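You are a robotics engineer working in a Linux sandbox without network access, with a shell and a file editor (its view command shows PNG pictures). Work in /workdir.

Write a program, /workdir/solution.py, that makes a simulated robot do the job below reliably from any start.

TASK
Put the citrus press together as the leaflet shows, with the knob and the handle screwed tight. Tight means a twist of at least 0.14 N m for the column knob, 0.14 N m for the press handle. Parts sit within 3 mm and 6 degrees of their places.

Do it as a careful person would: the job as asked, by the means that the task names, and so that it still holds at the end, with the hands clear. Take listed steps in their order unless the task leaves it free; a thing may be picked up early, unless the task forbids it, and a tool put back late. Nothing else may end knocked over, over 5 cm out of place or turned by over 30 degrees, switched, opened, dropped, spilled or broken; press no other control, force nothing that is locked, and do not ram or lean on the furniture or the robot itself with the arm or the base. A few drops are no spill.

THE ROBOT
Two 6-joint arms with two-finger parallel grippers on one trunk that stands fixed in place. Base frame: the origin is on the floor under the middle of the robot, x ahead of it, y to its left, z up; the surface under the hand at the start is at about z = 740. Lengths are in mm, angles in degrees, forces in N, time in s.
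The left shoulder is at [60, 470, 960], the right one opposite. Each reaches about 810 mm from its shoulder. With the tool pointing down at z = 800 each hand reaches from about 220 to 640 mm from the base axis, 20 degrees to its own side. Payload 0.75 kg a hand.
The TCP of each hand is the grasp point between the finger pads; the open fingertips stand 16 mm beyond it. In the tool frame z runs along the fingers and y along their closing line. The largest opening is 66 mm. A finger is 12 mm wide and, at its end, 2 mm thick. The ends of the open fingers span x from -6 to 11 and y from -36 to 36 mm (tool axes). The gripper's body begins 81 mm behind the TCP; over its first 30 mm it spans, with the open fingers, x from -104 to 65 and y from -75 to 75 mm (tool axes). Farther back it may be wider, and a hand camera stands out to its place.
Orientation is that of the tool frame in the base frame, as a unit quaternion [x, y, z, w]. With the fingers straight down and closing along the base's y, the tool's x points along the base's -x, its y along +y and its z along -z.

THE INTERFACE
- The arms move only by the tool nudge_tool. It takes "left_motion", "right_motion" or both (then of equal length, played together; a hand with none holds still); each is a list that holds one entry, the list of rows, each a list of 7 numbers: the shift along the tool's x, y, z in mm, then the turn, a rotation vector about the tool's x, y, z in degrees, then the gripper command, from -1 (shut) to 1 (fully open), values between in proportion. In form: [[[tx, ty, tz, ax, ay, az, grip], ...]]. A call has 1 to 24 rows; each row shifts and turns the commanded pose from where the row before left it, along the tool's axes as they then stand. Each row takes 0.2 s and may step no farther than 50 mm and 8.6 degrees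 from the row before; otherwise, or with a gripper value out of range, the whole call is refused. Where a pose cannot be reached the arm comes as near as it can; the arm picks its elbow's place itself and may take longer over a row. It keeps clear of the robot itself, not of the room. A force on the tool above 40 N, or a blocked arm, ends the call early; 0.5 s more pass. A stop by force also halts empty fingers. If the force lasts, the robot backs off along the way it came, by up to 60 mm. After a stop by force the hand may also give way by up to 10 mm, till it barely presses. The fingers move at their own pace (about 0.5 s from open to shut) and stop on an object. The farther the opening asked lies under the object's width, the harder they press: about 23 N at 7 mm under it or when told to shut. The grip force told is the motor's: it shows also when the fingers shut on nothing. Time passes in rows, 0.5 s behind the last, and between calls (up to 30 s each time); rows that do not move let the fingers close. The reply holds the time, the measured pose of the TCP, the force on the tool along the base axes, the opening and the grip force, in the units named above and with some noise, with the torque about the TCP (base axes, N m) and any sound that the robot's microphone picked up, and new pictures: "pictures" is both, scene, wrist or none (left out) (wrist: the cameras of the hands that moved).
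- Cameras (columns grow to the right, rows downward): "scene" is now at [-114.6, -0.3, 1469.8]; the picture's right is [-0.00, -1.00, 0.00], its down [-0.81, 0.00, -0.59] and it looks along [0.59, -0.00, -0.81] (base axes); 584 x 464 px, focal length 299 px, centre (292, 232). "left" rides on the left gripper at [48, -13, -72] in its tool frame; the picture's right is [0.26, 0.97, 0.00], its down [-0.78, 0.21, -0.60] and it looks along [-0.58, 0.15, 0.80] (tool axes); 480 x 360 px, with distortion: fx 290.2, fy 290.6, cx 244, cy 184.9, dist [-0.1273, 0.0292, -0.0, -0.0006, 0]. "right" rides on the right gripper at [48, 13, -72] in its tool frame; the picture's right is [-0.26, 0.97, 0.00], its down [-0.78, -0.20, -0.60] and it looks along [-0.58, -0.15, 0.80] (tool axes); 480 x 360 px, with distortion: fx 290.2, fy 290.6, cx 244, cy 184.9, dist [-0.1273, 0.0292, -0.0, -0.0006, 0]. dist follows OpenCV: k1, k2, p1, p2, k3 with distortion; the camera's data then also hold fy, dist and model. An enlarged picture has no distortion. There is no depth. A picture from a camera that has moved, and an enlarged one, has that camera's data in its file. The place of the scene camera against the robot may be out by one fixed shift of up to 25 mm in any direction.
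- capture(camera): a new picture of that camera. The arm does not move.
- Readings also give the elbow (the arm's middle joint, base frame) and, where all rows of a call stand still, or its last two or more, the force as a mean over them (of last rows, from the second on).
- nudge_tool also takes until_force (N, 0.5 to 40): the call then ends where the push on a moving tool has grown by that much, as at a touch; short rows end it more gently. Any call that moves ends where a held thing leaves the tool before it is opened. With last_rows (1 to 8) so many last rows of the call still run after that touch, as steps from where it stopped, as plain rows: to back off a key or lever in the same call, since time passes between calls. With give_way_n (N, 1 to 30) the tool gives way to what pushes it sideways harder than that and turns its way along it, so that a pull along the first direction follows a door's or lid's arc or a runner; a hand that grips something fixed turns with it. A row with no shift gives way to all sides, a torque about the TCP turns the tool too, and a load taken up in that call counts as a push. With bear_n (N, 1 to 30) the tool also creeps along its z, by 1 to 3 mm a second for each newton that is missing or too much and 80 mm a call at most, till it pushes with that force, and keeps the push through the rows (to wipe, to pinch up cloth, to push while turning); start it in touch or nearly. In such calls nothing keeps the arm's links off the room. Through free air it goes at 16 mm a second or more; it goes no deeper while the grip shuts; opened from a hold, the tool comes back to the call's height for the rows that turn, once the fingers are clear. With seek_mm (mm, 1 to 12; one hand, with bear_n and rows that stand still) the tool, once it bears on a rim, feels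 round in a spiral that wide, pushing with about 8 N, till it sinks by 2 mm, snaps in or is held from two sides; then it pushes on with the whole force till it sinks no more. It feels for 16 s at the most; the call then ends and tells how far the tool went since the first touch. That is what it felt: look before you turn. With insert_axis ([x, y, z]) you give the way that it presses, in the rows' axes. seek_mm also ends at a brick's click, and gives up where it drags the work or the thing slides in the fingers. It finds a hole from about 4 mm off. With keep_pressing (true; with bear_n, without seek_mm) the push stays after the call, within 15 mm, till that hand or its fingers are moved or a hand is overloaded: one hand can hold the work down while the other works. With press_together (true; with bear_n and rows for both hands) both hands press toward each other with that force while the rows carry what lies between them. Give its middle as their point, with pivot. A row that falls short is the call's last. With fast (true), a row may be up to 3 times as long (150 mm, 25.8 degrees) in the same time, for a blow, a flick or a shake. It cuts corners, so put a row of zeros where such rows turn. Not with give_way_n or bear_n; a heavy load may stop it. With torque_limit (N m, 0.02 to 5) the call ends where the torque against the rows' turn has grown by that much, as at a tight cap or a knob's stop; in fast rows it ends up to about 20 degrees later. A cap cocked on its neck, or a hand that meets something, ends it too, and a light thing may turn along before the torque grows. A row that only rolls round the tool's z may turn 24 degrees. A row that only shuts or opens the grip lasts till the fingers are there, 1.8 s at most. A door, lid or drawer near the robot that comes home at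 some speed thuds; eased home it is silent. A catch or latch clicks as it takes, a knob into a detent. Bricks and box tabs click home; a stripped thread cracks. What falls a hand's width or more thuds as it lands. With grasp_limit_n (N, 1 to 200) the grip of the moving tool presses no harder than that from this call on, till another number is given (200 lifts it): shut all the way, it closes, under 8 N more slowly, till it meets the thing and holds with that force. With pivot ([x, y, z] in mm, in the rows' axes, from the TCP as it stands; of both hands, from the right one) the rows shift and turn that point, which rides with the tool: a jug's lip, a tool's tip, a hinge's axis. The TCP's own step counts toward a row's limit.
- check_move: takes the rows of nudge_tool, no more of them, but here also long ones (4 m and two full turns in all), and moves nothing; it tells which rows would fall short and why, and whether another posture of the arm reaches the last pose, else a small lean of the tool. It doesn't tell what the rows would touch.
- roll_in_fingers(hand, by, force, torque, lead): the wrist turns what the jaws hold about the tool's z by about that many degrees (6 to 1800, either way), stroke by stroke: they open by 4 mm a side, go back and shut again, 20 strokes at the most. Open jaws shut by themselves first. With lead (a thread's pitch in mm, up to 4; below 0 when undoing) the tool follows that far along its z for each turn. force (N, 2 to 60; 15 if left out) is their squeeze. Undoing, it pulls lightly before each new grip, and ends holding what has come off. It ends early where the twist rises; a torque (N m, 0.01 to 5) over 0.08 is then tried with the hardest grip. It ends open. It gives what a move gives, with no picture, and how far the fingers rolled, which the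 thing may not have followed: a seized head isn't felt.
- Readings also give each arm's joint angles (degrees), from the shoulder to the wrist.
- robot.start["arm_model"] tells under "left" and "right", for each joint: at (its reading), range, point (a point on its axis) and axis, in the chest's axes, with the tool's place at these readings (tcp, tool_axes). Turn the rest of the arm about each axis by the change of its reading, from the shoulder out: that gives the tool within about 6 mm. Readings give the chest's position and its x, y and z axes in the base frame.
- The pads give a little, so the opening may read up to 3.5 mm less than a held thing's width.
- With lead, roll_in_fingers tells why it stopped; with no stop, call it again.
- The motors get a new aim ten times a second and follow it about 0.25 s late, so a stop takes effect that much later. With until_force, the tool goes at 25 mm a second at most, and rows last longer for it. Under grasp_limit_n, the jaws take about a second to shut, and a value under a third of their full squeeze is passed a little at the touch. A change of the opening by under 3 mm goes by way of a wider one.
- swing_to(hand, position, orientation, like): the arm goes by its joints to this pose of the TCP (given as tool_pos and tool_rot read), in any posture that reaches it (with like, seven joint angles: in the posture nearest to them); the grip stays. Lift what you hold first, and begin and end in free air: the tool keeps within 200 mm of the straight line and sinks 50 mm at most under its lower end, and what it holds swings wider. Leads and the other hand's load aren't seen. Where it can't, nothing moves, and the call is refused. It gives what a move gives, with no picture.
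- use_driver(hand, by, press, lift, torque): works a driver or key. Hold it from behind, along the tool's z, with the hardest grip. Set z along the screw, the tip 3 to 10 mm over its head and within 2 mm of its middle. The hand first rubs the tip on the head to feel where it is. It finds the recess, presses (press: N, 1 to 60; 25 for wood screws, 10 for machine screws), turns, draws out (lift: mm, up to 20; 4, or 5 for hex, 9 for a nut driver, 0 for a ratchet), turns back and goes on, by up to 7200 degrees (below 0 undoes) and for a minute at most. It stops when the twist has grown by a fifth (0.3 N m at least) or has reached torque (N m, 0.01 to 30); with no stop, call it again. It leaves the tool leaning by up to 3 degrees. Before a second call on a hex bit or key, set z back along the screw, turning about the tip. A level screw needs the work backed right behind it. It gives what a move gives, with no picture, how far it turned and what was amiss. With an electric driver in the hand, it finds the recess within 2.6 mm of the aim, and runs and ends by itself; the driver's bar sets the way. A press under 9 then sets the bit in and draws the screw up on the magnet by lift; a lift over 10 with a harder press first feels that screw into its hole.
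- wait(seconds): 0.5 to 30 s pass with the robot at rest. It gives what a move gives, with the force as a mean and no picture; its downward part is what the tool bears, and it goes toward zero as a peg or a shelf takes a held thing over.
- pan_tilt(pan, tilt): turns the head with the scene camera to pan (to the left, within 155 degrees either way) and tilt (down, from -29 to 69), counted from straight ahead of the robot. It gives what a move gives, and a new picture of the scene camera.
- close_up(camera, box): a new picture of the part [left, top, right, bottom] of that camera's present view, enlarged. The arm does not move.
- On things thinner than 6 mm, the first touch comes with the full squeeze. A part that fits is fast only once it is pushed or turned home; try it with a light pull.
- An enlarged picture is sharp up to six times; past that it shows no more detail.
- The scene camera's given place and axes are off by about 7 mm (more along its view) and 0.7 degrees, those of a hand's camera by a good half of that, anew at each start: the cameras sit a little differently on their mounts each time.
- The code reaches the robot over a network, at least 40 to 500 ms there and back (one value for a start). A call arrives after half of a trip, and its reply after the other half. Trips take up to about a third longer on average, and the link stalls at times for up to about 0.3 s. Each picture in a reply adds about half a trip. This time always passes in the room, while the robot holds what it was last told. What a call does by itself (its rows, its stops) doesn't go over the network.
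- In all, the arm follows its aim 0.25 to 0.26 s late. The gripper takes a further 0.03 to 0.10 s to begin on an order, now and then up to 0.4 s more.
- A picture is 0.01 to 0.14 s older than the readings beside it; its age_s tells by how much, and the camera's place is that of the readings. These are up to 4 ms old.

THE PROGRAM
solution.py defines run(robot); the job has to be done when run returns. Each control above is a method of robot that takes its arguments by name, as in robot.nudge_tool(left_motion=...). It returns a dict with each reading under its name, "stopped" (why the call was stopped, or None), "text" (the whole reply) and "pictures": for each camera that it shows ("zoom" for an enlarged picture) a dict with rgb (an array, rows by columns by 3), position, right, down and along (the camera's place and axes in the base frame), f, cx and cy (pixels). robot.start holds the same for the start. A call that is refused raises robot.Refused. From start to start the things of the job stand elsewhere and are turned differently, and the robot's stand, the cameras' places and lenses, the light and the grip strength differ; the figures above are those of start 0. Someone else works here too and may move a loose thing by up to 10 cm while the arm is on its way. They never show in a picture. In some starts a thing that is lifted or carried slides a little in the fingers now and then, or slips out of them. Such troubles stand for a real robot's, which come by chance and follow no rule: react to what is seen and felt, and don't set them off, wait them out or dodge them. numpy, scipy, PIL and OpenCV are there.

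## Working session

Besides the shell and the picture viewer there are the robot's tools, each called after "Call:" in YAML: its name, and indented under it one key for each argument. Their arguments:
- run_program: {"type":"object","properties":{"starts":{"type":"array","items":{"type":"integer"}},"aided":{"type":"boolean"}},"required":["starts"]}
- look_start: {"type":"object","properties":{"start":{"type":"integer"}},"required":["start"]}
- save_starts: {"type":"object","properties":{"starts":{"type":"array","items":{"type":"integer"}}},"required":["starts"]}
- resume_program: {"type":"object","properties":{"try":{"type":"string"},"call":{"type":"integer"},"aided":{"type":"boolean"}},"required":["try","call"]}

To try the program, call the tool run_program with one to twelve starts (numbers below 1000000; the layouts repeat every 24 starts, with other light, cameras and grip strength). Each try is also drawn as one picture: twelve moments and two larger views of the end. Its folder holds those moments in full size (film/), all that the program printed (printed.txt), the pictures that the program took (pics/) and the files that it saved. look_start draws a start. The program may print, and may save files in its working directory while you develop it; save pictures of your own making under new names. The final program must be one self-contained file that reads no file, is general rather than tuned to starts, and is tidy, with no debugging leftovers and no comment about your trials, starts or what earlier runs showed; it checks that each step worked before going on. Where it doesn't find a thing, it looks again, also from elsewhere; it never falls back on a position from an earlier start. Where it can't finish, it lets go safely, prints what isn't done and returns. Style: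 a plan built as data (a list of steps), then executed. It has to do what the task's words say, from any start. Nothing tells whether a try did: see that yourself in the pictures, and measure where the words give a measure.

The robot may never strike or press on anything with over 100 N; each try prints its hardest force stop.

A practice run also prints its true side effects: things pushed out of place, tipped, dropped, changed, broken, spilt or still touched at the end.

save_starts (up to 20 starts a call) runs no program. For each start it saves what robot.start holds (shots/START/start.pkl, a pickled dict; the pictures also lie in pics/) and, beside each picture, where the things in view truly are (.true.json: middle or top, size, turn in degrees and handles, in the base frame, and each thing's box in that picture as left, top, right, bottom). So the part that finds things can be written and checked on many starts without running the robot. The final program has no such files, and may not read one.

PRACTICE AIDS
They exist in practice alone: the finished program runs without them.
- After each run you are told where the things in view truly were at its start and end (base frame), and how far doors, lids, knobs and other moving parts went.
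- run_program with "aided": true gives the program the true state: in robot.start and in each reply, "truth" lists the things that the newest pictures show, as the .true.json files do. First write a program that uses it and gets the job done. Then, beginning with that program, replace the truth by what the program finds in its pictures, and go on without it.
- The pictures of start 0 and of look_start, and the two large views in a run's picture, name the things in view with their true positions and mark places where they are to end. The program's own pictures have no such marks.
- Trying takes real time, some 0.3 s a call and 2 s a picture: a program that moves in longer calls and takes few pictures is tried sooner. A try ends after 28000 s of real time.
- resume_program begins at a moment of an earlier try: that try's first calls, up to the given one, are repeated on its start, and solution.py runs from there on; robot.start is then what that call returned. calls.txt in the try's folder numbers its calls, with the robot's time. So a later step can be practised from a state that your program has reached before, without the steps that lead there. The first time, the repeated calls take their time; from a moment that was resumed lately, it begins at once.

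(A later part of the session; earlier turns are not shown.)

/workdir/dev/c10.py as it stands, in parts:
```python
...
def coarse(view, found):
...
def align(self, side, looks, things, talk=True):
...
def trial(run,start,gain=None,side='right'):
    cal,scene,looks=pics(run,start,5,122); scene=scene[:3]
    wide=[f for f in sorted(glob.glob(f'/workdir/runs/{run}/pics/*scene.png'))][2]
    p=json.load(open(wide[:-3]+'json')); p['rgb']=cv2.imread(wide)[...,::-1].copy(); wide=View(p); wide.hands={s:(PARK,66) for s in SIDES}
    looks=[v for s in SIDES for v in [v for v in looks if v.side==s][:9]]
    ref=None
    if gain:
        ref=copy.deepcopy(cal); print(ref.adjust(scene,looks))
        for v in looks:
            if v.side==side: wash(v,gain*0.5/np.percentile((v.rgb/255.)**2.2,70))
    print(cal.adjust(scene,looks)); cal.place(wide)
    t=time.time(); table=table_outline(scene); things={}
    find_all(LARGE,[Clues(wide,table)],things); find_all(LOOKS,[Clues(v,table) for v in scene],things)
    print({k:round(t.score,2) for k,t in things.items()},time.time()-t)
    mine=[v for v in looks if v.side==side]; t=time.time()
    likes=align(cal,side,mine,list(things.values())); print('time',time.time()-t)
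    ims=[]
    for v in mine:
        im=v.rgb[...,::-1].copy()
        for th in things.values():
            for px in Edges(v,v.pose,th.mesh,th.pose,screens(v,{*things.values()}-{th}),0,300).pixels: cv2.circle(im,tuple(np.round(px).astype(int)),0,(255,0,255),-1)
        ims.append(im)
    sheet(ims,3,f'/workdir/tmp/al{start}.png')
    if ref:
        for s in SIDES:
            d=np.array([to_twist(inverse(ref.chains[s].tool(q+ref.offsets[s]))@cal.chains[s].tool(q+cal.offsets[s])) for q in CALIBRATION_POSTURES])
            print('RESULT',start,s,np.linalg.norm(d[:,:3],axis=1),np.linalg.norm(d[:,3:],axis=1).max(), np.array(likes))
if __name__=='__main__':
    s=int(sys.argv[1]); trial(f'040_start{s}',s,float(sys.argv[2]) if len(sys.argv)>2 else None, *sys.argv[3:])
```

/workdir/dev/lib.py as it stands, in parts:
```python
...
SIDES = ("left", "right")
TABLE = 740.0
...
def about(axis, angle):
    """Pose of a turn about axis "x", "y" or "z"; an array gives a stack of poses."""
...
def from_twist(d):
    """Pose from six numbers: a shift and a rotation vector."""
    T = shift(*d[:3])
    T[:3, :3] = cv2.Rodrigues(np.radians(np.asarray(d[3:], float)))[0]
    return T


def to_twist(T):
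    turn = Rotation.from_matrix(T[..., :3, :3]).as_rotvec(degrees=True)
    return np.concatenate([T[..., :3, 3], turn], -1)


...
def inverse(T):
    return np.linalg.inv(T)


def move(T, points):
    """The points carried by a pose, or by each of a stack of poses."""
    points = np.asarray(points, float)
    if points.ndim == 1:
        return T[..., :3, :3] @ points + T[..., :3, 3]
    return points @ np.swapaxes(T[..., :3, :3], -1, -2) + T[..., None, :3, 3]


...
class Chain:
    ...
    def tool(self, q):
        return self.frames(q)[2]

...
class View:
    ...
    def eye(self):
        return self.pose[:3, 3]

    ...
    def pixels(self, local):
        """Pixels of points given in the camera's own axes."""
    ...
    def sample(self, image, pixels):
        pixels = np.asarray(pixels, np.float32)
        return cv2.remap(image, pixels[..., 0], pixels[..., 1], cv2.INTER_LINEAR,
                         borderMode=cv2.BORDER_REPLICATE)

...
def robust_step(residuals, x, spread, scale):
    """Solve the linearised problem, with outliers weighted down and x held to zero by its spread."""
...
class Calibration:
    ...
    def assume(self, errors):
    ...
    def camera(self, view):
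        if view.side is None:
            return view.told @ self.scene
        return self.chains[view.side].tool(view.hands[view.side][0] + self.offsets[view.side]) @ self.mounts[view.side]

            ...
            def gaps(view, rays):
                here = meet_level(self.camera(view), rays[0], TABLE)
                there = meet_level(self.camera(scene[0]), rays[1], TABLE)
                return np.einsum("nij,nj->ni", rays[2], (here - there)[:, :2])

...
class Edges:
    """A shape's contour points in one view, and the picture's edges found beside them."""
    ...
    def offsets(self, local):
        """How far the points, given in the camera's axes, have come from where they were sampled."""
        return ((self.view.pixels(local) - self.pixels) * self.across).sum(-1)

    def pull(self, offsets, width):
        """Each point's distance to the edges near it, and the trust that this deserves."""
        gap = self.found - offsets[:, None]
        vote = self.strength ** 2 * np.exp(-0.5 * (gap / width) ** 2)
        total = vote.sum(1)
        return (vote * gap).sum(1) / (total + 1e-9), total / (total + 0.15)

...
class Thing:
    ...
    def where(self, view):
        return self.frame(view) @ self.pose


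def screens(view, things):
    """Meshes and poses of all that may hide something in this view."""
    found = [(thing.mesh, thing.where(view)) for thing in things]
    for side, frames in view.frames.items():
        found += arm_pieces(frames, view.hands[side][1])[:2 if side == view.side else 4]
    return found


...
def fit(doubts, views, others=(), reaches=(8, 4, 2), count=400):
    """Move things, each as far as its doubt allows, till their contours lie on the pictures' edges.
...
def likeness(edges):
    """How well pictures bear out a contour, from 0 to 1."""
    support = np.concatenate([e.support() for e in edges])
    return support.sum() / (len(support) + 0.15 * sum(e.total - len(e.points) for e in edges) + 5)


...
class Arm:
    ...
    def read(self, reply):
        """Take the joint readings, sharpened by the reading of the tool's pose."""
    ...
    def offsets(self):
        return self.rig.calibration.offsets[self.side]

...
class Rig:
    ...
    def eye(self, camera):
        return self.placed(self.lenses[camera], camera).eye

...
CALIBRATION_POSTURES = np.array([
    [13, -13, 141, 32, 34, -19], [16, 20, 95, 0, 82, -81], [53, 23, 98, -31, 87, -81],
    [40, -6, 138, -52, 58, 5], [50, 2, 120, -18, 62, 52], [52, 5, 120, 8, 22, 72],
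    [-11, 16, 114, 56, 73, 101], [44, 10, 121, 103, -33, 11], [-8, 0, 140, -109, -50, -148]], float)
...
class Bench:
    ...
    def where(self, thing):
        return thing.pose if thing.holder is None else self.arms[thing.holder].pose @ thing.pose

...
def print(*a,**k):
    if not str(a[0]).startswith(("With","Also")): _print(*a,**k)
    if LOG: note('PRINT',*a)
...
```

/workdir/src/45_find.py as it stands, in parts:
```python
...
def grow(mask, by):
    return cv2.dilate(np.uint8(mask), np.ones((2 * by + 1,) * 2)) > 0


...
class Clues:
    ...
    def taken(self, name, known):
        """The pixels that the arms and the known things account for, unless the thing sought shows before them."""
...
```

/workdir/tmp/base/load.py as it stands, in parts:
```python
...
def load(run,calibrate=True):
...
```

```bash
cd /workdir/dev && export OMP_NUM_THREADS=1 OPENBLAS_NUM_THREADS=1; python3 - <<'E'
s=open('c10.py').read()
a=s.index("    mine=[v for v in looks if v.side==side]")
s=s[:a]+'''    for v in scene+looks: v.__dict__.pop('light',None); v.__dict__.pop('slopes',None)
    pickle.dump((cal,ref,scene,looks,things,side),open(f'/workdir/tmp/al{start}.pkl','wb'))
if __name__=='__main__':
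    s=int(sys.argv[1]); trial(f'040_start{s}',s,float(sys.argv[2]) if len(sys.argv)>2 else None, *sys.argv[3:])
'''
open('c10.py','w').write(s)
E
(for s in 120 123; do python3 c10.py $s 4 right > ../tmp/al$s.txt 2>&1; done) & (for s in 121 125; do python3 c10.py $s 4 left > ../tmp/al$s.txt 2>&1; done; python3 c10.py 129 >/dev/null); wait
cat > c11.py <<'E'
from c10 import *
import io,contextlib
def report(start,cal,ref,scene,likes):
    for s in SIDES:
        d=np.array([to_twist(inverse(inverse(ref.camera(scene[0]))@ref.chains[s].tool(q+ref.offsets[s]))@inverse(cal.camera(scene[0]))@cal.chains[s].tool(q+cal.offsets[s])) for q in CALIBRATION_POSTURES])
        print(start,s,np.linalg.norm(d[:,:3],axis=1),np.linalg.norm(d[:,3:],axis=1).max().round(2), np.median(likes).round(2))
if __name__=='__main__':
  for start in map(int,sys.argv[1:]):
    for root in (3,12):
        cal,ref,scene,looks,things,side=pickle.load(open(f'/workdir/tmp/al{start}.pkl','rb'))
        cal.SPREAD=cal.SPREAD.copy(); cal.SPREAD[[18,19,35,36]]=root
        with contextlib.redirect_stdout(io.StringIO()): likes=align(cal,side,[v for v in looks if v.side==side],list(things.values()))
        print('root',root,side,cal.errors[:6]-ref.errors[:6]); report(start,cal,ref,scene,likes)
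E
python3 c11.py 120 121 > ../tmp/a1.txt & python3 c11.py 123 125 > ../tmp/a2.txt; wait; cat ../tmp/a1.txt ../tmp/a2.txt
```

```text
root 3 right [ 3.84 -4.02  3.77 -0.01 -0.4  -0.44]
120 left [0.21 0.22 0.23 0.2  0.22 0.25 0.22 0.23 0.22] 0.01 0.57
120 right [2.64 2.88 2.29 2.88 2.3  1.89 3.09 2.54 2.64] 0.53 0.57
root 12 right [ 3.84 -4.02  3.77 -0.01 -0.4  -0.44]
120 left [0.21 0.22 0.23 0.2  0.22 0.25 0.22 0.23 0.22] 0.01 0.58
120 right [2.22 2.51 1.97 2.37 1.91 1.66 2.68 2.27 2.24] 0.48 0.58
root 3 left [ 2.06  4.79 -3.39 -0.02 -0.49 -0.5 ]
121 left [1.1  1.37 1.47 1.32 1.38 1.38 1.14 1.3  1.06] 0.15 0.59
121 right [1.07 1.19 1.02 1.01 0.96 0.96 1.26 1.05 1.24] 0.06 0.59
root 12 left [ 2.06  4.79 -3.39 -0.02 -0.49 -0.5 ]
121 left [1.25 1.47 1.33 1.32 1.23 1.24 1.42 1.41 1.23] 0.18 0.59
121 right [1.07 1.19 1.02 1.01 0.96 0.96 1.26 1.05 1.24] 0.06 0.59
root 3 right [-1.03  2.68  0.56  0.01  0.09  0.26]
123 left [1.47 1.51 1.57 1.34 1.51 1.67 1.54 1.61 1.52] 0.12 0.56
123 right [4.95 4.79 4.57 5.12 4.79 4.48 4.71 4.48 4.89] 0.31 0.56
root 12 right [-1.03  2.68  0.56  0.01  0.09  0.26]
123 left [1.47 1.51 1.57 1.34 1.51 1.67 1.54 1.61 1.52] 0.12 0.56
123 right [5.17 5.01 4.73 5.42 4.98 4.53 4.93 4.62 5.1 ] 0.31 0.56
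root 3 left [ 1.34  4.15 -2.17  0.   -0.33 -0.51]
125 left [1.61 1.52 1.57 1.64 1.64 1.5  1.48 1.31 1.63] 0.18 0.67
125 right [0.67 0.65 0.74 0.63 0.72 0.83 0.66 0.78 0.67] 0.07 0.67
root 12 left [ 1.34  4.15 -2.17  0.   -0.33 -0.51]
125 left [1.89 1.76 1.76 1.98 1.87 1.64 1.74 1.53 1.88] 0.18 0.67
125 right [0.67 0.65 0.74 0.63 0.72 0.83 0.66 0.78 0.67] 0.07 0.67
```

```bash
cd /workdir && cat src/70_work.py
```

```text
# ---------------------------------------------------------------- handling

# Where to try the mouth of a hole, one place after the other.
PROBES = [(0, 0), (0, 0), (1.5, 0), (-1.5, 0), (0, 1.5), (0, -1.5), (0, 0), (2, 2), (-2, -2), (2, -2), (-2, 2)]
# How a thing may have slid in the fingers, in the tool's axes.
SLIDES = np.array([*about("y", np.array([-24, -12, 12, 24])), *shift(x=np.array([-7, 7])), *shift(z=np.array([-7, 7]))])
SWINGS = about("y", np.arange(-84, 85, 12))
SINKS = shift(z=-np.arange(0, 57, 7))       # and how far down, in the room
PITCH, SEATED = 1.25, 2.0   # of the threads, and how high a part may seem to stand that is screwed down
NUDGES = (6, 10, 14, 18)    # where a tightening stroke halts to read the torque
LIGHT, EASY = 4.5, 8.0      # grip limits for running a nut down, and for a part that binds
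FIRM = 830.0                # grip limit for tightening, times the part's width; it slips before the press turns


class Fitter(Bench):
    """Picks parts up, puts them in their places and screws them tight."""

    def __init__(self, rig):
        super().__init__(rig)
        self.grips = {}         # side -> the grip that the hand has, or is about to take
        self.free_at = {}       # side -> height of the tool from which its load is free, while it is not
        self.started = set()    # the parts that have begun to take their thread
        self.done = set()       # the parts that were last seen to be as the leaflet has them
        self.exposed = None     # the step of the loose part that lies on top

    def place(self, step):
        return self.things[step.on].pose @ shift(*step.at)

    def misfit(self, step):
        """Shift and turn by which a part is off its place, in that place's axes."""
        part, place = PARTS[step.part], self.place(step)
        twist = to_twist(inverse(place) @ part.like(self.where(self.things[step.part]), place))
        return twist * [1, 1, 1, 1, 1, part.turns < ROUND]

    def plan(self, step):
        """The holds at both ends of the first carry that brings a part toward its place."""
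        part, thing = PARTS[step.part], self.things[step.part]
        self.park(*SIDES)
        spaces = {side: self.space(side, step.part) for side in SIDES}
        off = self.misfit(step)
        start = Stance(thing.pose, step.rise - off[2]) if np.hypot(*off[:2]) < 15 else Stance(thing.pose)
        goal = Stance(self.place(step) @ shift(z=step.thread), step.rise - step.thread, fussy=True)
        holds, cost = Holds(part, part.grips, [start, goal], spaces).carries()
        if cost > 3:
            rests, leans = (free_stances(part, ways, self.table, self.others(step.part))
                            for ways in (part.rests, part.leans))
            holds, cost = Holds(part, part.grips, [start, goal, *rests], spaces).carries()
            if leans and not holds and thing.pose[2, 2] < 0:
                holds, cost = Holds(part, part.grips, [start, *leans, *rests], spaces).carries(len(leans))
            if not holds:
                aside = free_stances(part, [attitude(thing.pose)], self.table, self.others(step.part))
                holds, cost = Holds(part, part.grips, [start, *aside], spaces).carries(len(aside))
        if holds is None:
            raise Trouble(f"no hand has room to bring the {step.part} to its place")
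        note_plan(step, holds, cost)
        return holds[0], None if holds[1].stance is goal else holds[1].stance

    def approach(self, thing, hold):
        """Bring the open hand before a thing, and make sure that it is still there."""
        self.tried[hold.side, thing.name].append(hold.postures[0])
        self.park(other(hold.side))
        self.arms[hold.side].fingers(hold.grip.opening)
        self.travel(hold.side, hold.postures[0])
        views, before = [self.rig.look(hold.side), self.close_up("scene", thing)], self.middle(thing)
        score = self.refit(thing, views, (3, 1, 1, 3), [thing.pose])
        note("approach moved", self.middle(thing) - before)
        if score < CLEAR or np.linalg.norm(self.middle(thing) - before) > 8:
            raise Trouble(f"the {thing.name} is not where it was")
        self.grips[hold.side] = hold.grip

    def pick(self, thing, hold):
        """Grip a thing and lift it clear."""
        arm = self.arms[hold.side]
        self.approach(thing, hold)
        tool = thing.pose @ hold.turn @ hold.grip.pose
        arm.reach(tool @ shift(z=-BACK / 2), within=1.5)
        arm.reach(tool, within=1.2)
        note("at grip", to_twist(inverse(tool) @ arm.pose))
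        arm.fingers(0)
        note("gap", arm.gap, hold.grip.width)
        if not hold.grip.feels_right(arm.gap):
            raise Trouble(f"the {thing.name} is not between the fingers")
        stood, gripped = thing.pose, inverse(arm.pose) @ thing.pose
        thing.pose, thing.holder = gripped, hold.side
        self.free_at[hold.side] = arm.pose[2, 3] + hold.stance.rise
        self.fell.pop(thing.name, None)
        if not self.lift(thing) or np.linalg.norm(move(thing.pose - gripped, thing.mesh.middle)) > 10:
            if thing.name not in self.mounted:
                self.put_back(thing, stood, tool)
                raise Trouble(f"the {thing.name} slid in the fingers")

    def put_back(self, thing, stood, tool):
        """Lower a thing that has slid in the fingers: as it stood if the hand has room for that, else as it hangs."""
        side, arm = thing.holder, self.arms[thing.holder]
        goal = PARTS[thing.name].like(stood, self.where(thing))
        q = arm.chain.solve(goal @ inverse(thing.pose), arm.joints)
        able = np.isfinite(q).all() and self.space(side, thing.name).crowding([q], self.grips[side].opening) < np.inf
        self.lower(thing, goal if able else tool @ thing.pose)

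    def lift(self, thing):
        """Bring a gripped thing straight up till it is free; tells whether it can then be made out in the fingers."""
        side, arm = thing.holder, self.arms[thing.holder]
        if side in self.free_at and arm.gap > SHUT:
            if not self.slide(thing, self.free_at[side] - arm.pose[2, 3]):
                self.let_go(side)
                raise Trouble(f"the {thing.name} does not come free")
            del self.free_at[side]
            arm.fingers(0)
        return self.see_in_hand(thing, PARTS[thing.name].spins)

    def see_in_hand(self, thing, spins=(0,)):
        """Measure a held thing anew; tells whether it could be made out. A hand that has lost it is opened."""
        side, arm, before = thing.holder, self.arms[thing.holder], thing.pose
        views = [self.rig.look(side), self.close_up("scene", thing)]
        if arm.gap < SHUT:
            self.fell[thing.name] = self.middle(thing)
            del self.things[thing.name]
            self.let_go(side)
            raise Trouble(f"the {thing.name} is not in the hand")
        near = [*SLIDES @ before, *before @ about("z", np.array(spins[1:]))]
        far = [swing @ sunk for swing in SWINGS for sunk in inverse(arm.pose) @ SINKS @ arm.pose @ before]
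        for enough, starts in ((0.5, []), (FAIR, near), (CLEAR, far)):
            if self.refit(thing, views, (3, 3, 4, 5), [thing.pose, *starts], (16, 8, 4, 2)) > enough:
                note("in hand", to_twist(thing.pose @ inverse(before)))
                return True
        thing.pose = before
        return False

    def guide(self, thing, goal, stride=10.0, learn=True):
        """Move a held thing straight to a pose; returns by how much it stays off."""
        arm = self.arms[thing.holder]
        arm.follow(arm.line(goal @ inverse(thing.pose), stride), learn)
        return self.middle(thing) - move(goal, thing.mesh.middle)

    def slide(self, thing, by, start=None):
        """Lead a held thing straight up or down, giving way to what guides it; tells whether it went.

        Where it binds on the press, an easy grip lets it line itself up.
        """
        goal = self.where(thing) if start is None else start
        count = int(abs(by) / 45) + 1
        for _ in range(count):
            goal = shift(z=by / count) @ goal
            off = self.guide(thing, goal, 8, learn=False)
            note("slide", off)
            if thing.name in self.mounted and off[2] * -np.sign(by) > 6:
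                self.arms[thing.holder].fingers(0, EASY)
                off = self.guide(thing, goal, 8, learn=False)
                note("eased", off)
            if abs(off[2]) > 15:
                return False
            goal = shift(*off[:2] / 2) @ goal
        return True

    def centre(self, thing, seat):
        """Set a held part down on a seat that leaves it play, again and again till it lies in the middle."""
        aside = np.zeros(2)
        for within in (0.5, 0.6, 0.7, 0.8, 1.0, 1.2):
            self.guide(thing, shift(*aside, 4) @ seat, learn=False)
            miss = aside + self.guide(thing, shift(*aside, -2.5) @ seat, 4, learn=False)[:2]
            note("centre", miss, (self.middle(thing) - move(seat, thing.mesh.middle))[2].round(1))
            if np.hypot(*miss) < within:
                return
            aside = np.clip(aside - 0.6 * miss, -1.5, 1.5)

    def let_go(self, side):
        """Open a hand and draw it back from what it was at."""
        arm, thing = self.arms[side], self.held(side)
        arm.relax()
        if thing:
            thing.pose, thing.holder = self.where(thing), None
        self.free_at.pop(side, None)
        arm.fingers(self.grips.pop(side).opening)
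        arm.follow(arm.line(arm.pose @ shift(z=-BACK)))

    def bring(self, thing, stances):
        """Carry a held thing to over the best of some stances, and tell the hold there."""
        side = thing.holder
        self.park(other(side))
        for _ in range(3):
            grip = replace(self.grips[side], pose=inverse(thing.pose))
            hold = Holds(PARTS[thing.name], [grip], stances, {side: self.space(side, thing.name)}).cheapest()
            if hold is None:
                raise Trouble(f"the hand has no room to put the {thing.name} down")
            note("bring", hold.postures[4], hold.postures[-1])
            self.travel(side, hold.postures[-1])
            self.see_in_hand(thing)
            if np.abs(to_twist(thing.pose @ grip.pose)).max() < 5:
                self.free_at[side] = self.arms[side].pose[2, 3]
                return hold
        raise Trouble(f"the {thing.name} keeps sliding in the fingers")

    def lower(self, thing, goal):
        """Lower a held thing toward a pose till it meets something, and let go."""
        for height in (36, 22, 10, -3):
            if self.guide(thing, shift(z=height) @ goal, 4, learn=False)[2] > 6:
                break
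        self.fell[thing.name] = self.middle(thing)
        self.let_go(thing.holder)

    def set_down(self, thing, stances):
        """Put a held thing on the table."""
        self.mounted.pop(thing.name, None)
        hold = self.bring(thing, stances)
        self.lower(thing, hold.stance.pose @ hold.turn)
        thing.pose = shift(z=TABLE - move(thing.pose, thing.mesh.hull)[:, 2].min()) @ thing.pose

    def sight(self, step, cameras, reaches=(4, 2)):
        """Measure a part together with the thing that it goes on, and tell how well the pictures bear out each."""
        thing, support = self.things[step.part], self.things[step.on]
        point, span = self.middle(thing) - [0, 0, 15], 1.7 * thing.mesh.radius + 60
        views = [self.rig.look(camera, point, span) for camera in cameras]
        if thing.holder:
            views.append(self.rig.look(thing.holder))
        doubts = {thing: doubt(self.where(thing), 3, 3, 3, 5),
                  support: doubt(support.pose, 2, 1, 0.3, 1.5 if step.thread else 0.3)}
        note_before(doubts)
        edges = fit(doubts, views, self.things.values(), reaches)
        self.carry_along(but=doubts)
        note_fit(self, list(doubts), views, "sight", self.misfit(step))
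        return likeness(edges[thing]), 2 * likeness(edges[support])

    def enter(self, step, turn, cameras):
        """Feel with a held part for the mouth of its place; tells how high over that it has come in."""
        thing, depth = self.things[step.part], max(step.mouth - 9, step.thread - 3)
        for aside in PROBES:
            over, near, inside = (self.place(step) @ shift(*aside, height + step.droop) @ turn
                                  for height in (step.mouth + 8, step.mouth + 4, depth))
            self.guide(thing, over)
            before, _ = self.sight(step, cameras, (8, 4, 2))
            _ = self.guide(thing, near)
            note("aim", _)
            _ = self.guide(thing, inside, 4, learn=False)
            note("entry", _)
            after, _ = self.sight(step, cameras, (8, 4, 2))
            note("kept", round(before, 2), round(after, 2))
            if after < 0.55 * before and not step.loose:
                raise Trouble(f"the {step.part} seems to have slid in the fingers")
            if self.misfit(step)[2] < max(depth + 4.5, step.thread + 2.5):
                return depth
        raise Trouble(f"the {step.part} does not go on")

    def mount(self, step):
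        """Put a held part in its place under the eye of the other hand, and let go."""
        thing = self.things[step.part]
        self.mounted[step.part] = self.mounted.get(step.on, np.eye(4)) @ shift(*step.at)
        hold = self.bring(thing, [Stance(self.place(step) @ shift(z=step.thread), step.rise - step.thread)])
        arm, watcher = self.arms[hold.side], other(hold.side)
        self.tried[hold.side, step.part].append(hold.postures[0])
        sweep = [piece for q in hold.postures for piece in arm_pieces(arm.chain.frames(q), OPEN)]
        watching = self.watch(watcher, move(self.place(step), [0, 0, step.mouth + 15]), 20, sweep)
        cameras = ["scene", watcher] if watching else ["scene"]
        if min(self.sight(step, cameras, (16, 8, 4, 2))) < CLEAR:
            raise Trouble(f"the {step.part} or its place does not look as it should")
        height = self.enter(step, hold.turn, cameras)
        if step.loose:
            self.centre(thing, self.place(step) @ hold.turn)
        elif not step.thread and not self.slide(thing, -3 - height, self.place(step) @ shift(z=height) @ hold.turn):
            raise Trouble(f"the {step.part} jams")
        self.tried[hold.side, step.part].pop()
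        self.let_go(hold.side)
        return cameras

    def sits(self, step, cameras):
        """Whether the pictures show a part in its place; one that is to be screwed may stand higher by its thread."""
        score = min(self.sight(step, cameras, (12, 6, 3, 2)))
        off = self.misfit(step)
        return (score > CLEAR and np.hypot(*off[:2]) < 2.4 and -3 < off[2] < step.thread + 2.5
                and np.linalg.norm(off[3:]) < 4.5)

    def stroke(self, step, hold, stops, force):
        """Grip a part, turn it clockwise from stop to stop, open and go back; returns the torque at each stop."""
        arm, place = self.arms[hold.side], self.place(step)
        centre = shift(*self.things[step.part].pose[:3, 3] - place[:3, 3]) @ place @ hold.turn
        if np.linalg.norm((arm.pose - centre @ hold.grip.pose)[:3, 3] * [1, 1, 0.5]) > 1.3:
            arm.reach(centre @ hold.grip.pose, within=1.3)
        if force:
            arm.fingers(0, force)
            if not hold.grip.feels_right(arm.gap):
                raise Trouble(f"the {step.part} is not between the fingers")
        path, torques = [arm.chain.solve(centre @ hold.grip.pose, arm.joints)], []
        for start, end in itertools.pairwise([0, *stops]):
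            done = len(path)
            for angle in np.linspace(start, end, int((end - start) / 7) + 3)[1:]:
                path.append(arm.chain.solve(centre @ about("z", -angle) @ hold.grip.pose, path[-1]))
            if not np.isfinite(path).all():
                raise Trouble(f"the {hold.side} arm cannot reach")
            arm.follow(path[done:], learn=False, strained=True)
            torques.append(arm.torque[2])
        note("stroke", force, arm.gap, (arm.pose - arm.chain.tool(path[-1]))[:3, 3], np.round(100 * np.array(torques)))
        arm.fingers(hold.grip.opening)
        arm.follow(path[-2::-1])
        return np.array(torques)

    def height(self, step, cameras):
        """How far a part that is being screwed down still stands over its place."""
        if min(self.sight(step, cameras, (16, 8, 4, 2))) < CLEAR:
            raise Trouble(f"the {step.part} does not look as it should")
        return self.misfit(step)[2]

    def tighten(self, step, hold, cameras):
        """Turn a seated part on in short, firm strokes; tells whether it bore the twist in two of them running.

        The joints' friction shows in the torque, so a stroke with open fingers is taken off.
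        """
        borne = 0
        for _ in range(6):
            idle = self.stroke(step, hold, NUDGES, 0)
            twists = self.stroke(step, hold, NUDGES, FIRM / hold.grip.width) - idle
            note("twists", np.round(100 * twists))
            borne = borne + 1 if np.median(twists[1:]) > 1.15 * step.twist else 0
            if self.height(step, cameras) < SEATED and borne > 1:
                return True
        return False

    def screw(self, step):
        """Run a part down its thread, with a grip too light to shift the press, and tighten it."""
        thing = self.things[step.part]
        self.park(*SIDES)
        spaces = {side: self.space(side, step.part) for side in SIDES}
        hold, arc = plan_strokes(PARTS[step.part], self.place(step) @ shift(z=step.thread / 2), spaces)
        note_plan(step, [hold], arc)
        arm, watcher = self.arms[hold.side], other(hold.side)
        self.approach(thing, hold)
        sweep = [piece for q in hold.postures[::3] for piece in arm_pieces(arm.chain.frames(q), OPEN)]
        cameras = ["scene", hold.side] + [watcher] * self.watch(watcher, self.middle(thing), 15, sweep)
        self.started.add(step.part)
        force, height = LIGHT, self.height(step, cameras)
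        for _ in range(12):
            for _ in range(0, 360, arc):
                self.stroke(step, hold, [arc], force)
            before, height = height, self.height(step, cameras)
            if before - height < PITCH / 2.5:
                note_state(self, step.part + "_down")
                if height < SEATED and self.tighten(step, hold, cameras):
                    self.let_go(hold.side)
                    return
                force = min(force + 2, 2 * LIGHT)
        raise Trouble(f"the {step.part} does not come tight")

    def recover(self):
        """Get both hands clear after a trouble; a part that is still held stays in the hand."""
        for side, arm in self.arms.items():
            try:
                arm.swing(arm.joints)
                if self.held(side):
                    self.lift(self.held(side))
                elif side in self.grips:
                    self.let_go(side)
            except Trouble as trouble:
                print(f"Also, {trouble}.")

    def put_aside(self, thing):
        """Put a held thing down on a free spot: as it rests best or, if need be, as it hangs in the hand."""
        part, as_held = PARTS[thing.name], [attitude(self.where(thing))]
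        self.set_down(thing, [stance for rests, cost in ((part.rests, 0), (part.leans, 4), (as_held, 8))
                              for stance in free_stances(part, rests, self.table, self.others(thing.name), cost)])

    def see_at_place(self, step):
        """Look whether a part that was brought to its place is there; returns the cameras that show it."""
        thing, place = self.things[step.part], self.place(step)
        point = move(place, thing.mesh.middle)
        cameras = self.look_across(point, thing.mesh.radius)
        views = [self.rig.look(camera, point, 2.2 * thing.mesh.radius + 70) for camera in cameras]
        starts = [place @ shift(z=height) @ about("z", spin)
                  for height in np.linspace(0, min(step.mouth, 48), 5) for spin in PARTS[step.part].spins]
        if self.refit(thing, views, (4, 4, 6, 6), starts) > FAIR:
            return cameras
        self.fell.setdefault(step.part, point + [0, 0, step.rise])
        self.started.discard(step.part)
        del self.mounted[step.part], self.things[step.part]
        raise Trouble(f"the {step.part} is not at its place")

    def mend_below(self, name):
        """Where a part has fallen near the loose one that lies on top, see to it that this still sits."""
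        step = self.exposed
        if step and name in self.fell and np.hypot(*(self.fell[name] - self.place(step)[:3, 3])[:2]) < 170:
            self.exposed = None
            self.done.remove(step.part)
            self.do(step, 5)
            self.locate(name)

    def fit_part(self, step):
        """One try at bringing a part from where it is to its place; tells whether it sits there."""
        if not self.held():
            if step.part in self.mounted:
                self.things.setdefault(step.part, Thing(step.part, self.place(step)))
            self.survey()
            if step.part not in self.mounted:
                self.locate(step.part)
                self.mend_below(step.part)
            elif self.sits(step, self.see_at_place(step)) or step.part in self.started:
                return True
            take, halfway = self.plan(step)
            self.pick(self.things[step.part], take)
            if halfway:
                self.set_down(self.things[step.part], [halfway])
                return False
        return self.sits(step, self.mount(step))

    def do(self, step, tries=12):
        """Carry out one step, trying again after each trouble; tells whether it worked.

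        A part that has stayed in the hand through two troubles is put down and gripped anew.
        """
        troubles = 0
        for _ in range(tries):
            try:
                if troubles > 1:
                    troubles = 0
                    self.put_aside(self.held())
                if self.fit_part(step):
                    note_state(self, step.part + "_on")
                    if step.twist:
                        self.screw(step)
                        note_state(self, step.part + "_tight")
                    self.done.add(step.part)
                    self.exposed = step if step.loose else self.exposed
                    return True
            except (Trouble, ValueError) as trouble:
                print(f"With the {step.part}: {trouble}.")
                note_trouble(self, step, trouble)
                self.recover()
                troubles = troubles + 1 if self.held() else 0
        self.stand_down()
        return False

    def stand_down(self):
        """Put down what is still held, and bring the hands clear."""
        for _ in range(3):
            try:
                if self.held():
                    self.put_aside(self.held())
                self.park(*SIDES)
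                return
            except Trouble as trouble:
                print(f"While clearing up: {trouble}.")
                self.recover()
```

```bash
cd /workdir/dev && export OMP_NUM_THREADS=1 OPENBLAS_NUM_THREADS=1; cat > c12.py <<'E'
from c10 import *
import io,contextlib
def align2(self, side, looks, others, things, erode=1.0, free=1.0, root=3):
    own = 6 + 17 * SIDES.index(side) + np.arange(17)
    spread = np.concatenate([self.SPREAD[own],[erode], np.tile(free*np.array([1, 1, 0.3, 0.3, 0.3, 1]), len(things))]); spread[12:14]=root
    x = np.zeros(len(spread))
    def apply(x):
        errors = self.errors.copy(); errors[own] = x[:17]; self.assume(errors)
        return [thing.pose @ from_twist(d) for thing, d in zip(things, x[18:].reshape(-1, 6))]
    for reach in (0, 0, 12, 8, 5, 3, 2):
        poses = apply(x); marks = []; likes=[]
        for view in map(self.place, looks+(others if 0<reach<6 else [])):
            found = [Edges(view, view.pose, thing.mesh, pose, screens(view, {*things} - {thing}), reach, 150) for thing, pose in zip(things, poses)]
            if not sum(len(e.points) for e in found): continue
            if reach: pulls = [e.pull(np.zeros(len(e.points)), 0.5 * reach) for e in found]
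            else: pulls = [(gap, np.ones(len(gap))) for gap in coarse(view, found)]
            glare=[]
            for e,(gap,_) in zip(found,pulls):
                if not len(gap): glare.append(gap); continue
                white=view.sample(view.light,e.pixels[:,None]+(gap[:,None]+[-3,3])[...,None]*e.across[:,None]).min(-1)>0.9
                glare.append(white[:,1]*1.0-white[:,0])
            marks.append((view, found, pulls,glare))
            if view.side==side: likes.append(likeness(found))
        def residuals(x):
            poses = apply(x); out = []
            for view, found, pulls,glare in marks:
                back = inverse(self.camera(view))
                out += [(e.offsets(move(back @ pose, e.points)) - gap-x[17]*g) * trust for e, pose, (gap, trust),g in zip(found, poses, pulls,glare) if len(gap)]
            return 0.3*np.concatenate(out)
        for _ in range(1 + (reach == 0)): x = robust_step(residuals, x, spread, 0.3*(0.3 * reach or 3))
    apply(x)
    return likes,x
if __name__=='__main__':
  for start in map(int,sys.argv[1:]):
    for both,erode,free in ((0,1e-3,1),(0,1,1),(1,1,2)):
        cal,ref,scene,looks,things,side=pickle.load(open(f'/workdir/tmp/al{start}.pkl','rb')); t=time.time()
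        with contextlib.redirect_stdout(io.StringIO()): likes,x=align2(cal,side,[v for v in looks if v.side==side],scene+[v for v in looks if v.side!=side] if both else [],list(things.values()),erode,free,6)
        G=ref.camera(scene[0])@inverse(cal.camera(scene[0]))
        d=np.array([(G@cal.chains[side].tool(q+cal.offsets[side])-ref.chains[side].tool(q+ref.offsets[side]))[:3,3] for q in CALIBRATION_POSTURES])
        print(start,side,both,erode,'erosion',x[17].round(2),d.mean(0),d.std(0),'table',move(G,np.array([450,-300 if side=='right' else 300,TABLE]))[2].round(1)-TABLE,round(time.time()-t),flush=True)
E
python3 c12.py 120 121 > ../tmp/a1.txt & python3 c12.py 123 125 > ../tmp/a2.txt; wait; cat ../tmp/a1.txt ../tmp/a2.txt; cat devtools.py | head -70; ls
```

```text
120 right 0 0.001 erosion 0.0 [-1.79  0.58  1.24] [0.23 0.12 0.34] table 0.2999999999999545 6
120 right 0 1 erosion 0.41 [-1.24  0.47  0.59] [0.11 0.04 0.29] table 0.2999999999999545 6
120 right 1 1 erosion 0.42 [-0.99  0.56  0.38] [0.09 0.04 0.25] table 0.2999999999999545 7
121 left 0 0.001 erosion 0.0 [-0.28  0.55  1.1 ] [0.1  0.07 0.1 ] table 0.6000000000000227 4
121 left 0 1 erosion 0.46 [0.08 0.51 0.68] [0.05 0.07 0.16] table 0.6000000000000227 4
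121 left 1 1 erosion 0.42 [-0.11  0.28  0.58] [0.05 0.08 0.16] table 0.6000000000000227 6
123 right 0 0.001 erosion 0.0 [-2.07  1.06  4.29] [0.07 0.24 0.32] table 2.6000000000000227 7
123 right 0 1 erosion 0.62 [-1.67  1.13  3.08] [0.13 0.18 0.4 ] table 2.6000000000000227 7
123 right 1 1 erosion 0.63 [-1.1   0.91  2.36] [0.11 0.09 0.34] table 2.6000000000000227 8
125 left 0 0.001 erosion 0.0 [-0.87 -0.71  1.31] [0.12 0.07 0.1 ] table 1.5 6
125 left 0 1 erosion 0.15 [-0.72 -0.8   1.15] [0.11 0.06 0.11] table 1.5 5
125 left 1 1 erosion 0.14 [-0.38 -0.39  1.03] [0.02 0.04 0.07] table 1.5 7


# ======== dev tools
import pickle, time, traceback, os
np.set_printoptions(precision=1,suppress=True,linewidth=190)
LOG=[]; SHEETS=[]; START=[]; CALLS=[0]; NOTEFILE=[]; BEFORE={}; T0=time.time()
class Rec:
    def __init__(s,robot):
        s._r=robot; s.start=robot.start; s.Refused=robot.Refused; s._f=open('log.stream','wb'); s._keep('start',{},robot.start)
    def _keep(s,name,k,r):
        pickle.dump((name,k,r),s._f); s._f.flush(); LOG.append((name,k,r if name in('start','pan_tilt') else {a:b for a,b in r.items() if a in('t','truth')}))
    def __getattr__(s,name):
        def f(**k):
            try: r=getattr(s._r,name)(**k)
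            except s.Refused as e: note('REFUSED',name,e); raise
            s._keep(name,k,r); CALLS[0]+=1
            if r.get('stopped') or r.get('sound'): note('!!',name,r.get('stopped'),r.get('sound')); pass
            return r
        return f
_print=print
def print(*a,**k):
    if not str(a[0]).startswith(("With","Also")): _print(*a,**k)
    if LOG: note('PRINT',*a)
def now(): return next(r['t'] for _,_,r in LOG[::-1] if 't' in r)
def note(*a):
    if not LOG: return
    if not NOTEFILE: NOTEFILE.append(open('notes.txt','w'))
    _print(f'{CALLS[0]} {now():.0f}s',*a,file=NOTEFILE[0],flush=True)
def truth():
    t={}
    for _,_,r in LOG:
        for x in r.get('truth',[]): t[x['name']]=x
    return t
NAMES={'press base':'base','juice cup':'cup','spacer sleeve':'sleeve','ring bracket':'bracket','juice funnel':'funnel','strainer cone':'strainer','coil spring':'spring','press head':'head','column knob':'knob','press handle':'handle','drying ring':'drying ring','peg board':'peg board'}
def from_truth(tr):
    out={}
    for k,t in tr.items():
        if k=='leaflet': out[k]=Thing(k,shift(*t['centre'][:2],TABLE)@about('z',t['yaw']+90)@shift(-95))
        if k not in NAMES: continue
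        n=NAMES[k]; yaw=t['yaw']-(90 if n in('base','bracket','head','peg board') else 0)+(90 if n=='peg board' else 0)
        out[n]=Thing(n,shift(*t['centre'])@about('z',yaw)@about('y',t.get('tilt',0))@shift(*-SHAPES[n].middle))
    return out
def draw(edges,size=460,gamma=.7,focus=None,pad=1.3):
    v=edges[0].view; P=np.concatenate([e.pixels for e in edges]) if focus is None else focus
    if len(P)<2: P=np.array([[0,0],v.size])
    c=(P.min(0)+P.max(0))/2; r=max((P.max(0)-P.min(0)).max()/2*pad,40); k=size/2/r; M=np.array([[k,0,size/2-k*c[0]],[0,k,size/2-k*c[1]]])
    im=cv2.warpAffine((255*(v.rgb[...,::-1]/255.)**gamma).astype(np.uint8),M,(size,size),flags=cv2.INTER_CUBIC)
    for e in edges:
        for p,ss in zip(e.pixels,e.support()): cv2.circle(im,tuple(np.round((M[:,:2]@p+M[:,2])*8).astype(int).tolist()),7,(0,255,255) if ss>.4 else (255,0,255),-1,cv2.LINE_AA,3)
    return im
def sheet(ims,cols,name):
    ims=list(ims)+[np.zeros_like(ims[0])]*(-len(ims)%cols); cv2.imwrite(name,np.vstack([np.hstack(ims[i:i+cols]) for i in range(0,len(ims),cols)]))
def note_before(doubts):
    BEFORE.clear(); BEFORE.update({t.name:t.pose for t in doubts})
def note_fit(b,things,views,label,extra):
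    if not LOG: return
    E=[[Edges(v,v.pose,t.mesh,t.where(v),screens(v,b.others(t.name)),2,300) for t in things] for v in views]
    if label=='sight':
        d=[np.r_[move(t.pose,t.mesh.middle)-move(BEFORE[t.name],t.mesh.middle),np.linalg.norm(to_twist(inverse(BEFORE[t.name])@t.pose)[3:])] for t in things]; extra=f'{extra} moved {d[0]} {d[1]}'
    note(label,things[0].name,extra,'like',*['/'.join(f'{100*likeness([e[i]]):.0f}' for e in E) for i in range(len(things))])
    for j,e in enumerate(E):
        im=draw(e,400); cv2.putText(im,f'{CALLS[0]} {label} {things[0].name} {views[j].side}',(4,16),0,.5,(0,255,0),1); cv2.imwrite(f'fit_{CALLS[0]:04d}_{j}.jpg',im)
def note_survey(b,clues):
    note('survey',' '.join(f'{k[:4]}{t.score*100:.0f}'+(f'T{angle_between(t.pose[:3,2],np.array([0,0,1.])):.0f}' if t.pose[2,2]<.99 else '') for k,t in b.things.items() if k not in b.mounted),'missing',[k for k in LOOKS if k not in b.things],f'cpu {time.process_time():.0f} real {time.time()-T0:.0f}')
def note_plan(step,holds,cost):
    note('PLAN',step.part,*[f'{h.side[0].upper()}{angle_between(h.grip.pose[:3,2],np.array([0,0,-1.])):.0f}w{h.grip.width:.0f}' for h in holds[::2]],f'{cost:.1f}',holds[0].postures[min(4,len(holds[0].postures)-1)])
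SEEN=[]
def note_trouble(b,step,trouble):
    SEEN.append((step.part,str(trouble))); note('trace',' < '.join(f.name for f in traceback.extract_tb(trouble.__traceback__)[::-1]))
    if SEEN.count(SEEN[-1])>=4: raise RuntimeError('same trouble 4 times')
all26.sh
allp.sh
atgrip.py
ba0.py
c1.py
c10.py
c11.py
c12.py
c2.py
c3.py
c9.py
cmpn.py
devtools.py
dry.py
ds.py
e1.py
e2.py
e3.py
e4.py
ed.py
endpos.py
ends.py
ends2.py
exp1.py
exp10.py
exp11.py
exp12.py
exp13.py
exp14.py
exp2.py
exp3.py
exp4.py
exp5.py
exp6.py
exp7.py
exp8.py
exp9.py
expbase.py
f1.py
fing.py
fit0.py
fs.py
full.py
geo.py
geo2.py
geo3.py
h1.py
k1.py
k2.py
k3.py
k4.py
k5.py
k6.py
kin0.py
lag.py
learnt.py
lib.py
lint.py
load.py
mc.py
mc2.py
n.sh
nom.py
obs0.py
p1.py
p2.py
p3.py
p4.py
p5.py
p6.py
p7.py
p8.py
plan0.py
plan1.py
plot.py
q.py
r1.py
r2.py
reg0.py
replay.py
res.py
res.sh
res2.py
rows.py
rt.py
shapefit.py
slides.py
slips.py
st.py
stress.py
stress2.py
stress3.py
stress4.py
stress5.py
t1.py
t10.py
t11.py
t12.py
t13.py
t14.py
t15.py
t16.py
t17.py
t18.py
t19.py
t2.py
t20.py
t21.py
t22.py
t23.py
t24.py
t25.py
t26.py
t27.py
t3.py
t30.py
t4.py
t5.py
t6.py
t7.py
t8.py
t9.py
u1.py
u2.py
u3.py
u4.py
u5.py
u6.py
u7.py
u8.py
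u9.py
v1.py
v2.py
v3.py
v4.py
vis.py
```

```bash
cd /workdir && cat dev/full.py && cat dev/ed.py && python3 - <<'E'
def sub(f,a,b):
    s=open(f).read(); assert s.count(a)==1,(f,a,s.count(a)); open(f,'w').write(s.replace(a,b))

s=open('src/45_find.py').read().rstrip('\n')+'\n'
s+='''

# ---------------------------------------------------------------- calibration of a camera that shows no veins

def rough_gaps(clues, contours, reach=50):
    """How far the points of some contours lie from their edges, when all are turned and shifted together."""
    view, best = clues.view, (-1, None, None)
    edges = np.where(grow(clues.taken("base", []), 9), 0.2, clues.edges)
    edges = np.pad(edges, [(0, 0), *[(2 * reach,) * 2] * 2], constant_values=0.2)
    pixels, across = np.concatenate([(e.pixels, e.across) for e in contours], axis=1)
    ways = np.round(np.arctan2(*across.T[::-1]) * clues.WAYS / np.pi).astype(int) % clues.WAYS
    for turn in about("z", np.arange(-7.5, 8, 1.5))[:, :2, :2]:
        column, row = np.round((pixels - view.centre) @ turn.T + view.centre + reach).astype(int).T
        score = sliding_window_view(edges, (2 * reach + 1,) * 2, (1, 2))[ways, row, column, ::2, ::2].mean(0)
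        if score.max() > best[0]:
            best = score.max(), turn, 2 * np.argwhere(score == score.max())[0, ::-1] - reach
    return [(((e.pixels - view.centre) @ (best[1] - np.eye(2)).T + best[2]) * e.across).sum(1) for e in contours]


def glare(edges, gaps):
    """For each point, the side of its edge that is burnt out, which makes the edge seem to lie farther off."""
    beside = edges.pixels[:, None] + (gaps[:, None] + [-3, 3])[..., None] * edges.across[:, None]
    return (edges.view.sample(edges.view.light, beside).min(-1) > 0.9) @ np.array([-1, 1])


def align(calibration, side, views, things, table):
    """Calibrate one arm by the contours of the things; tells in how many of its pictures they then fit."""
    own = np.repeat([False, *(name == side for name in SIDES)], [6, 17, 17])
    spread = np.concatenate([calibration.SPREAD[own], [1], np.tile([2, 2, 0.6, 0.6, 0.6, 2], len(things))])

    def assume(x):
        calibration.assume(np.where(own, np.cumsum(own)[:, None] == 1 + np.arange(17), 0))
'''
E
echo
```

```text
_run=run
@guarded
def run(robot):
    START.append(robot.start); _run(robot)
import glob
def sub(f,a,b):
    f=glob.glob(f'/workdir/src/{f}*')[0]; s=open(f).read(); assert s.count(a)==1,(f,a,s.count(a)); open(f,'w').write(s.replace(a,b))
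def between(f,a,z,b):
    f=glob.glob(f'/workdir/src/{f}*')[0]; s=open(f).read(); assert s.count(a)==1,(f,a,s.count(a)); i=s.index(a); j=s.index(z,i+1) if z else len(s); open(f,'w').write(s[:i]+b+s[j:])
```

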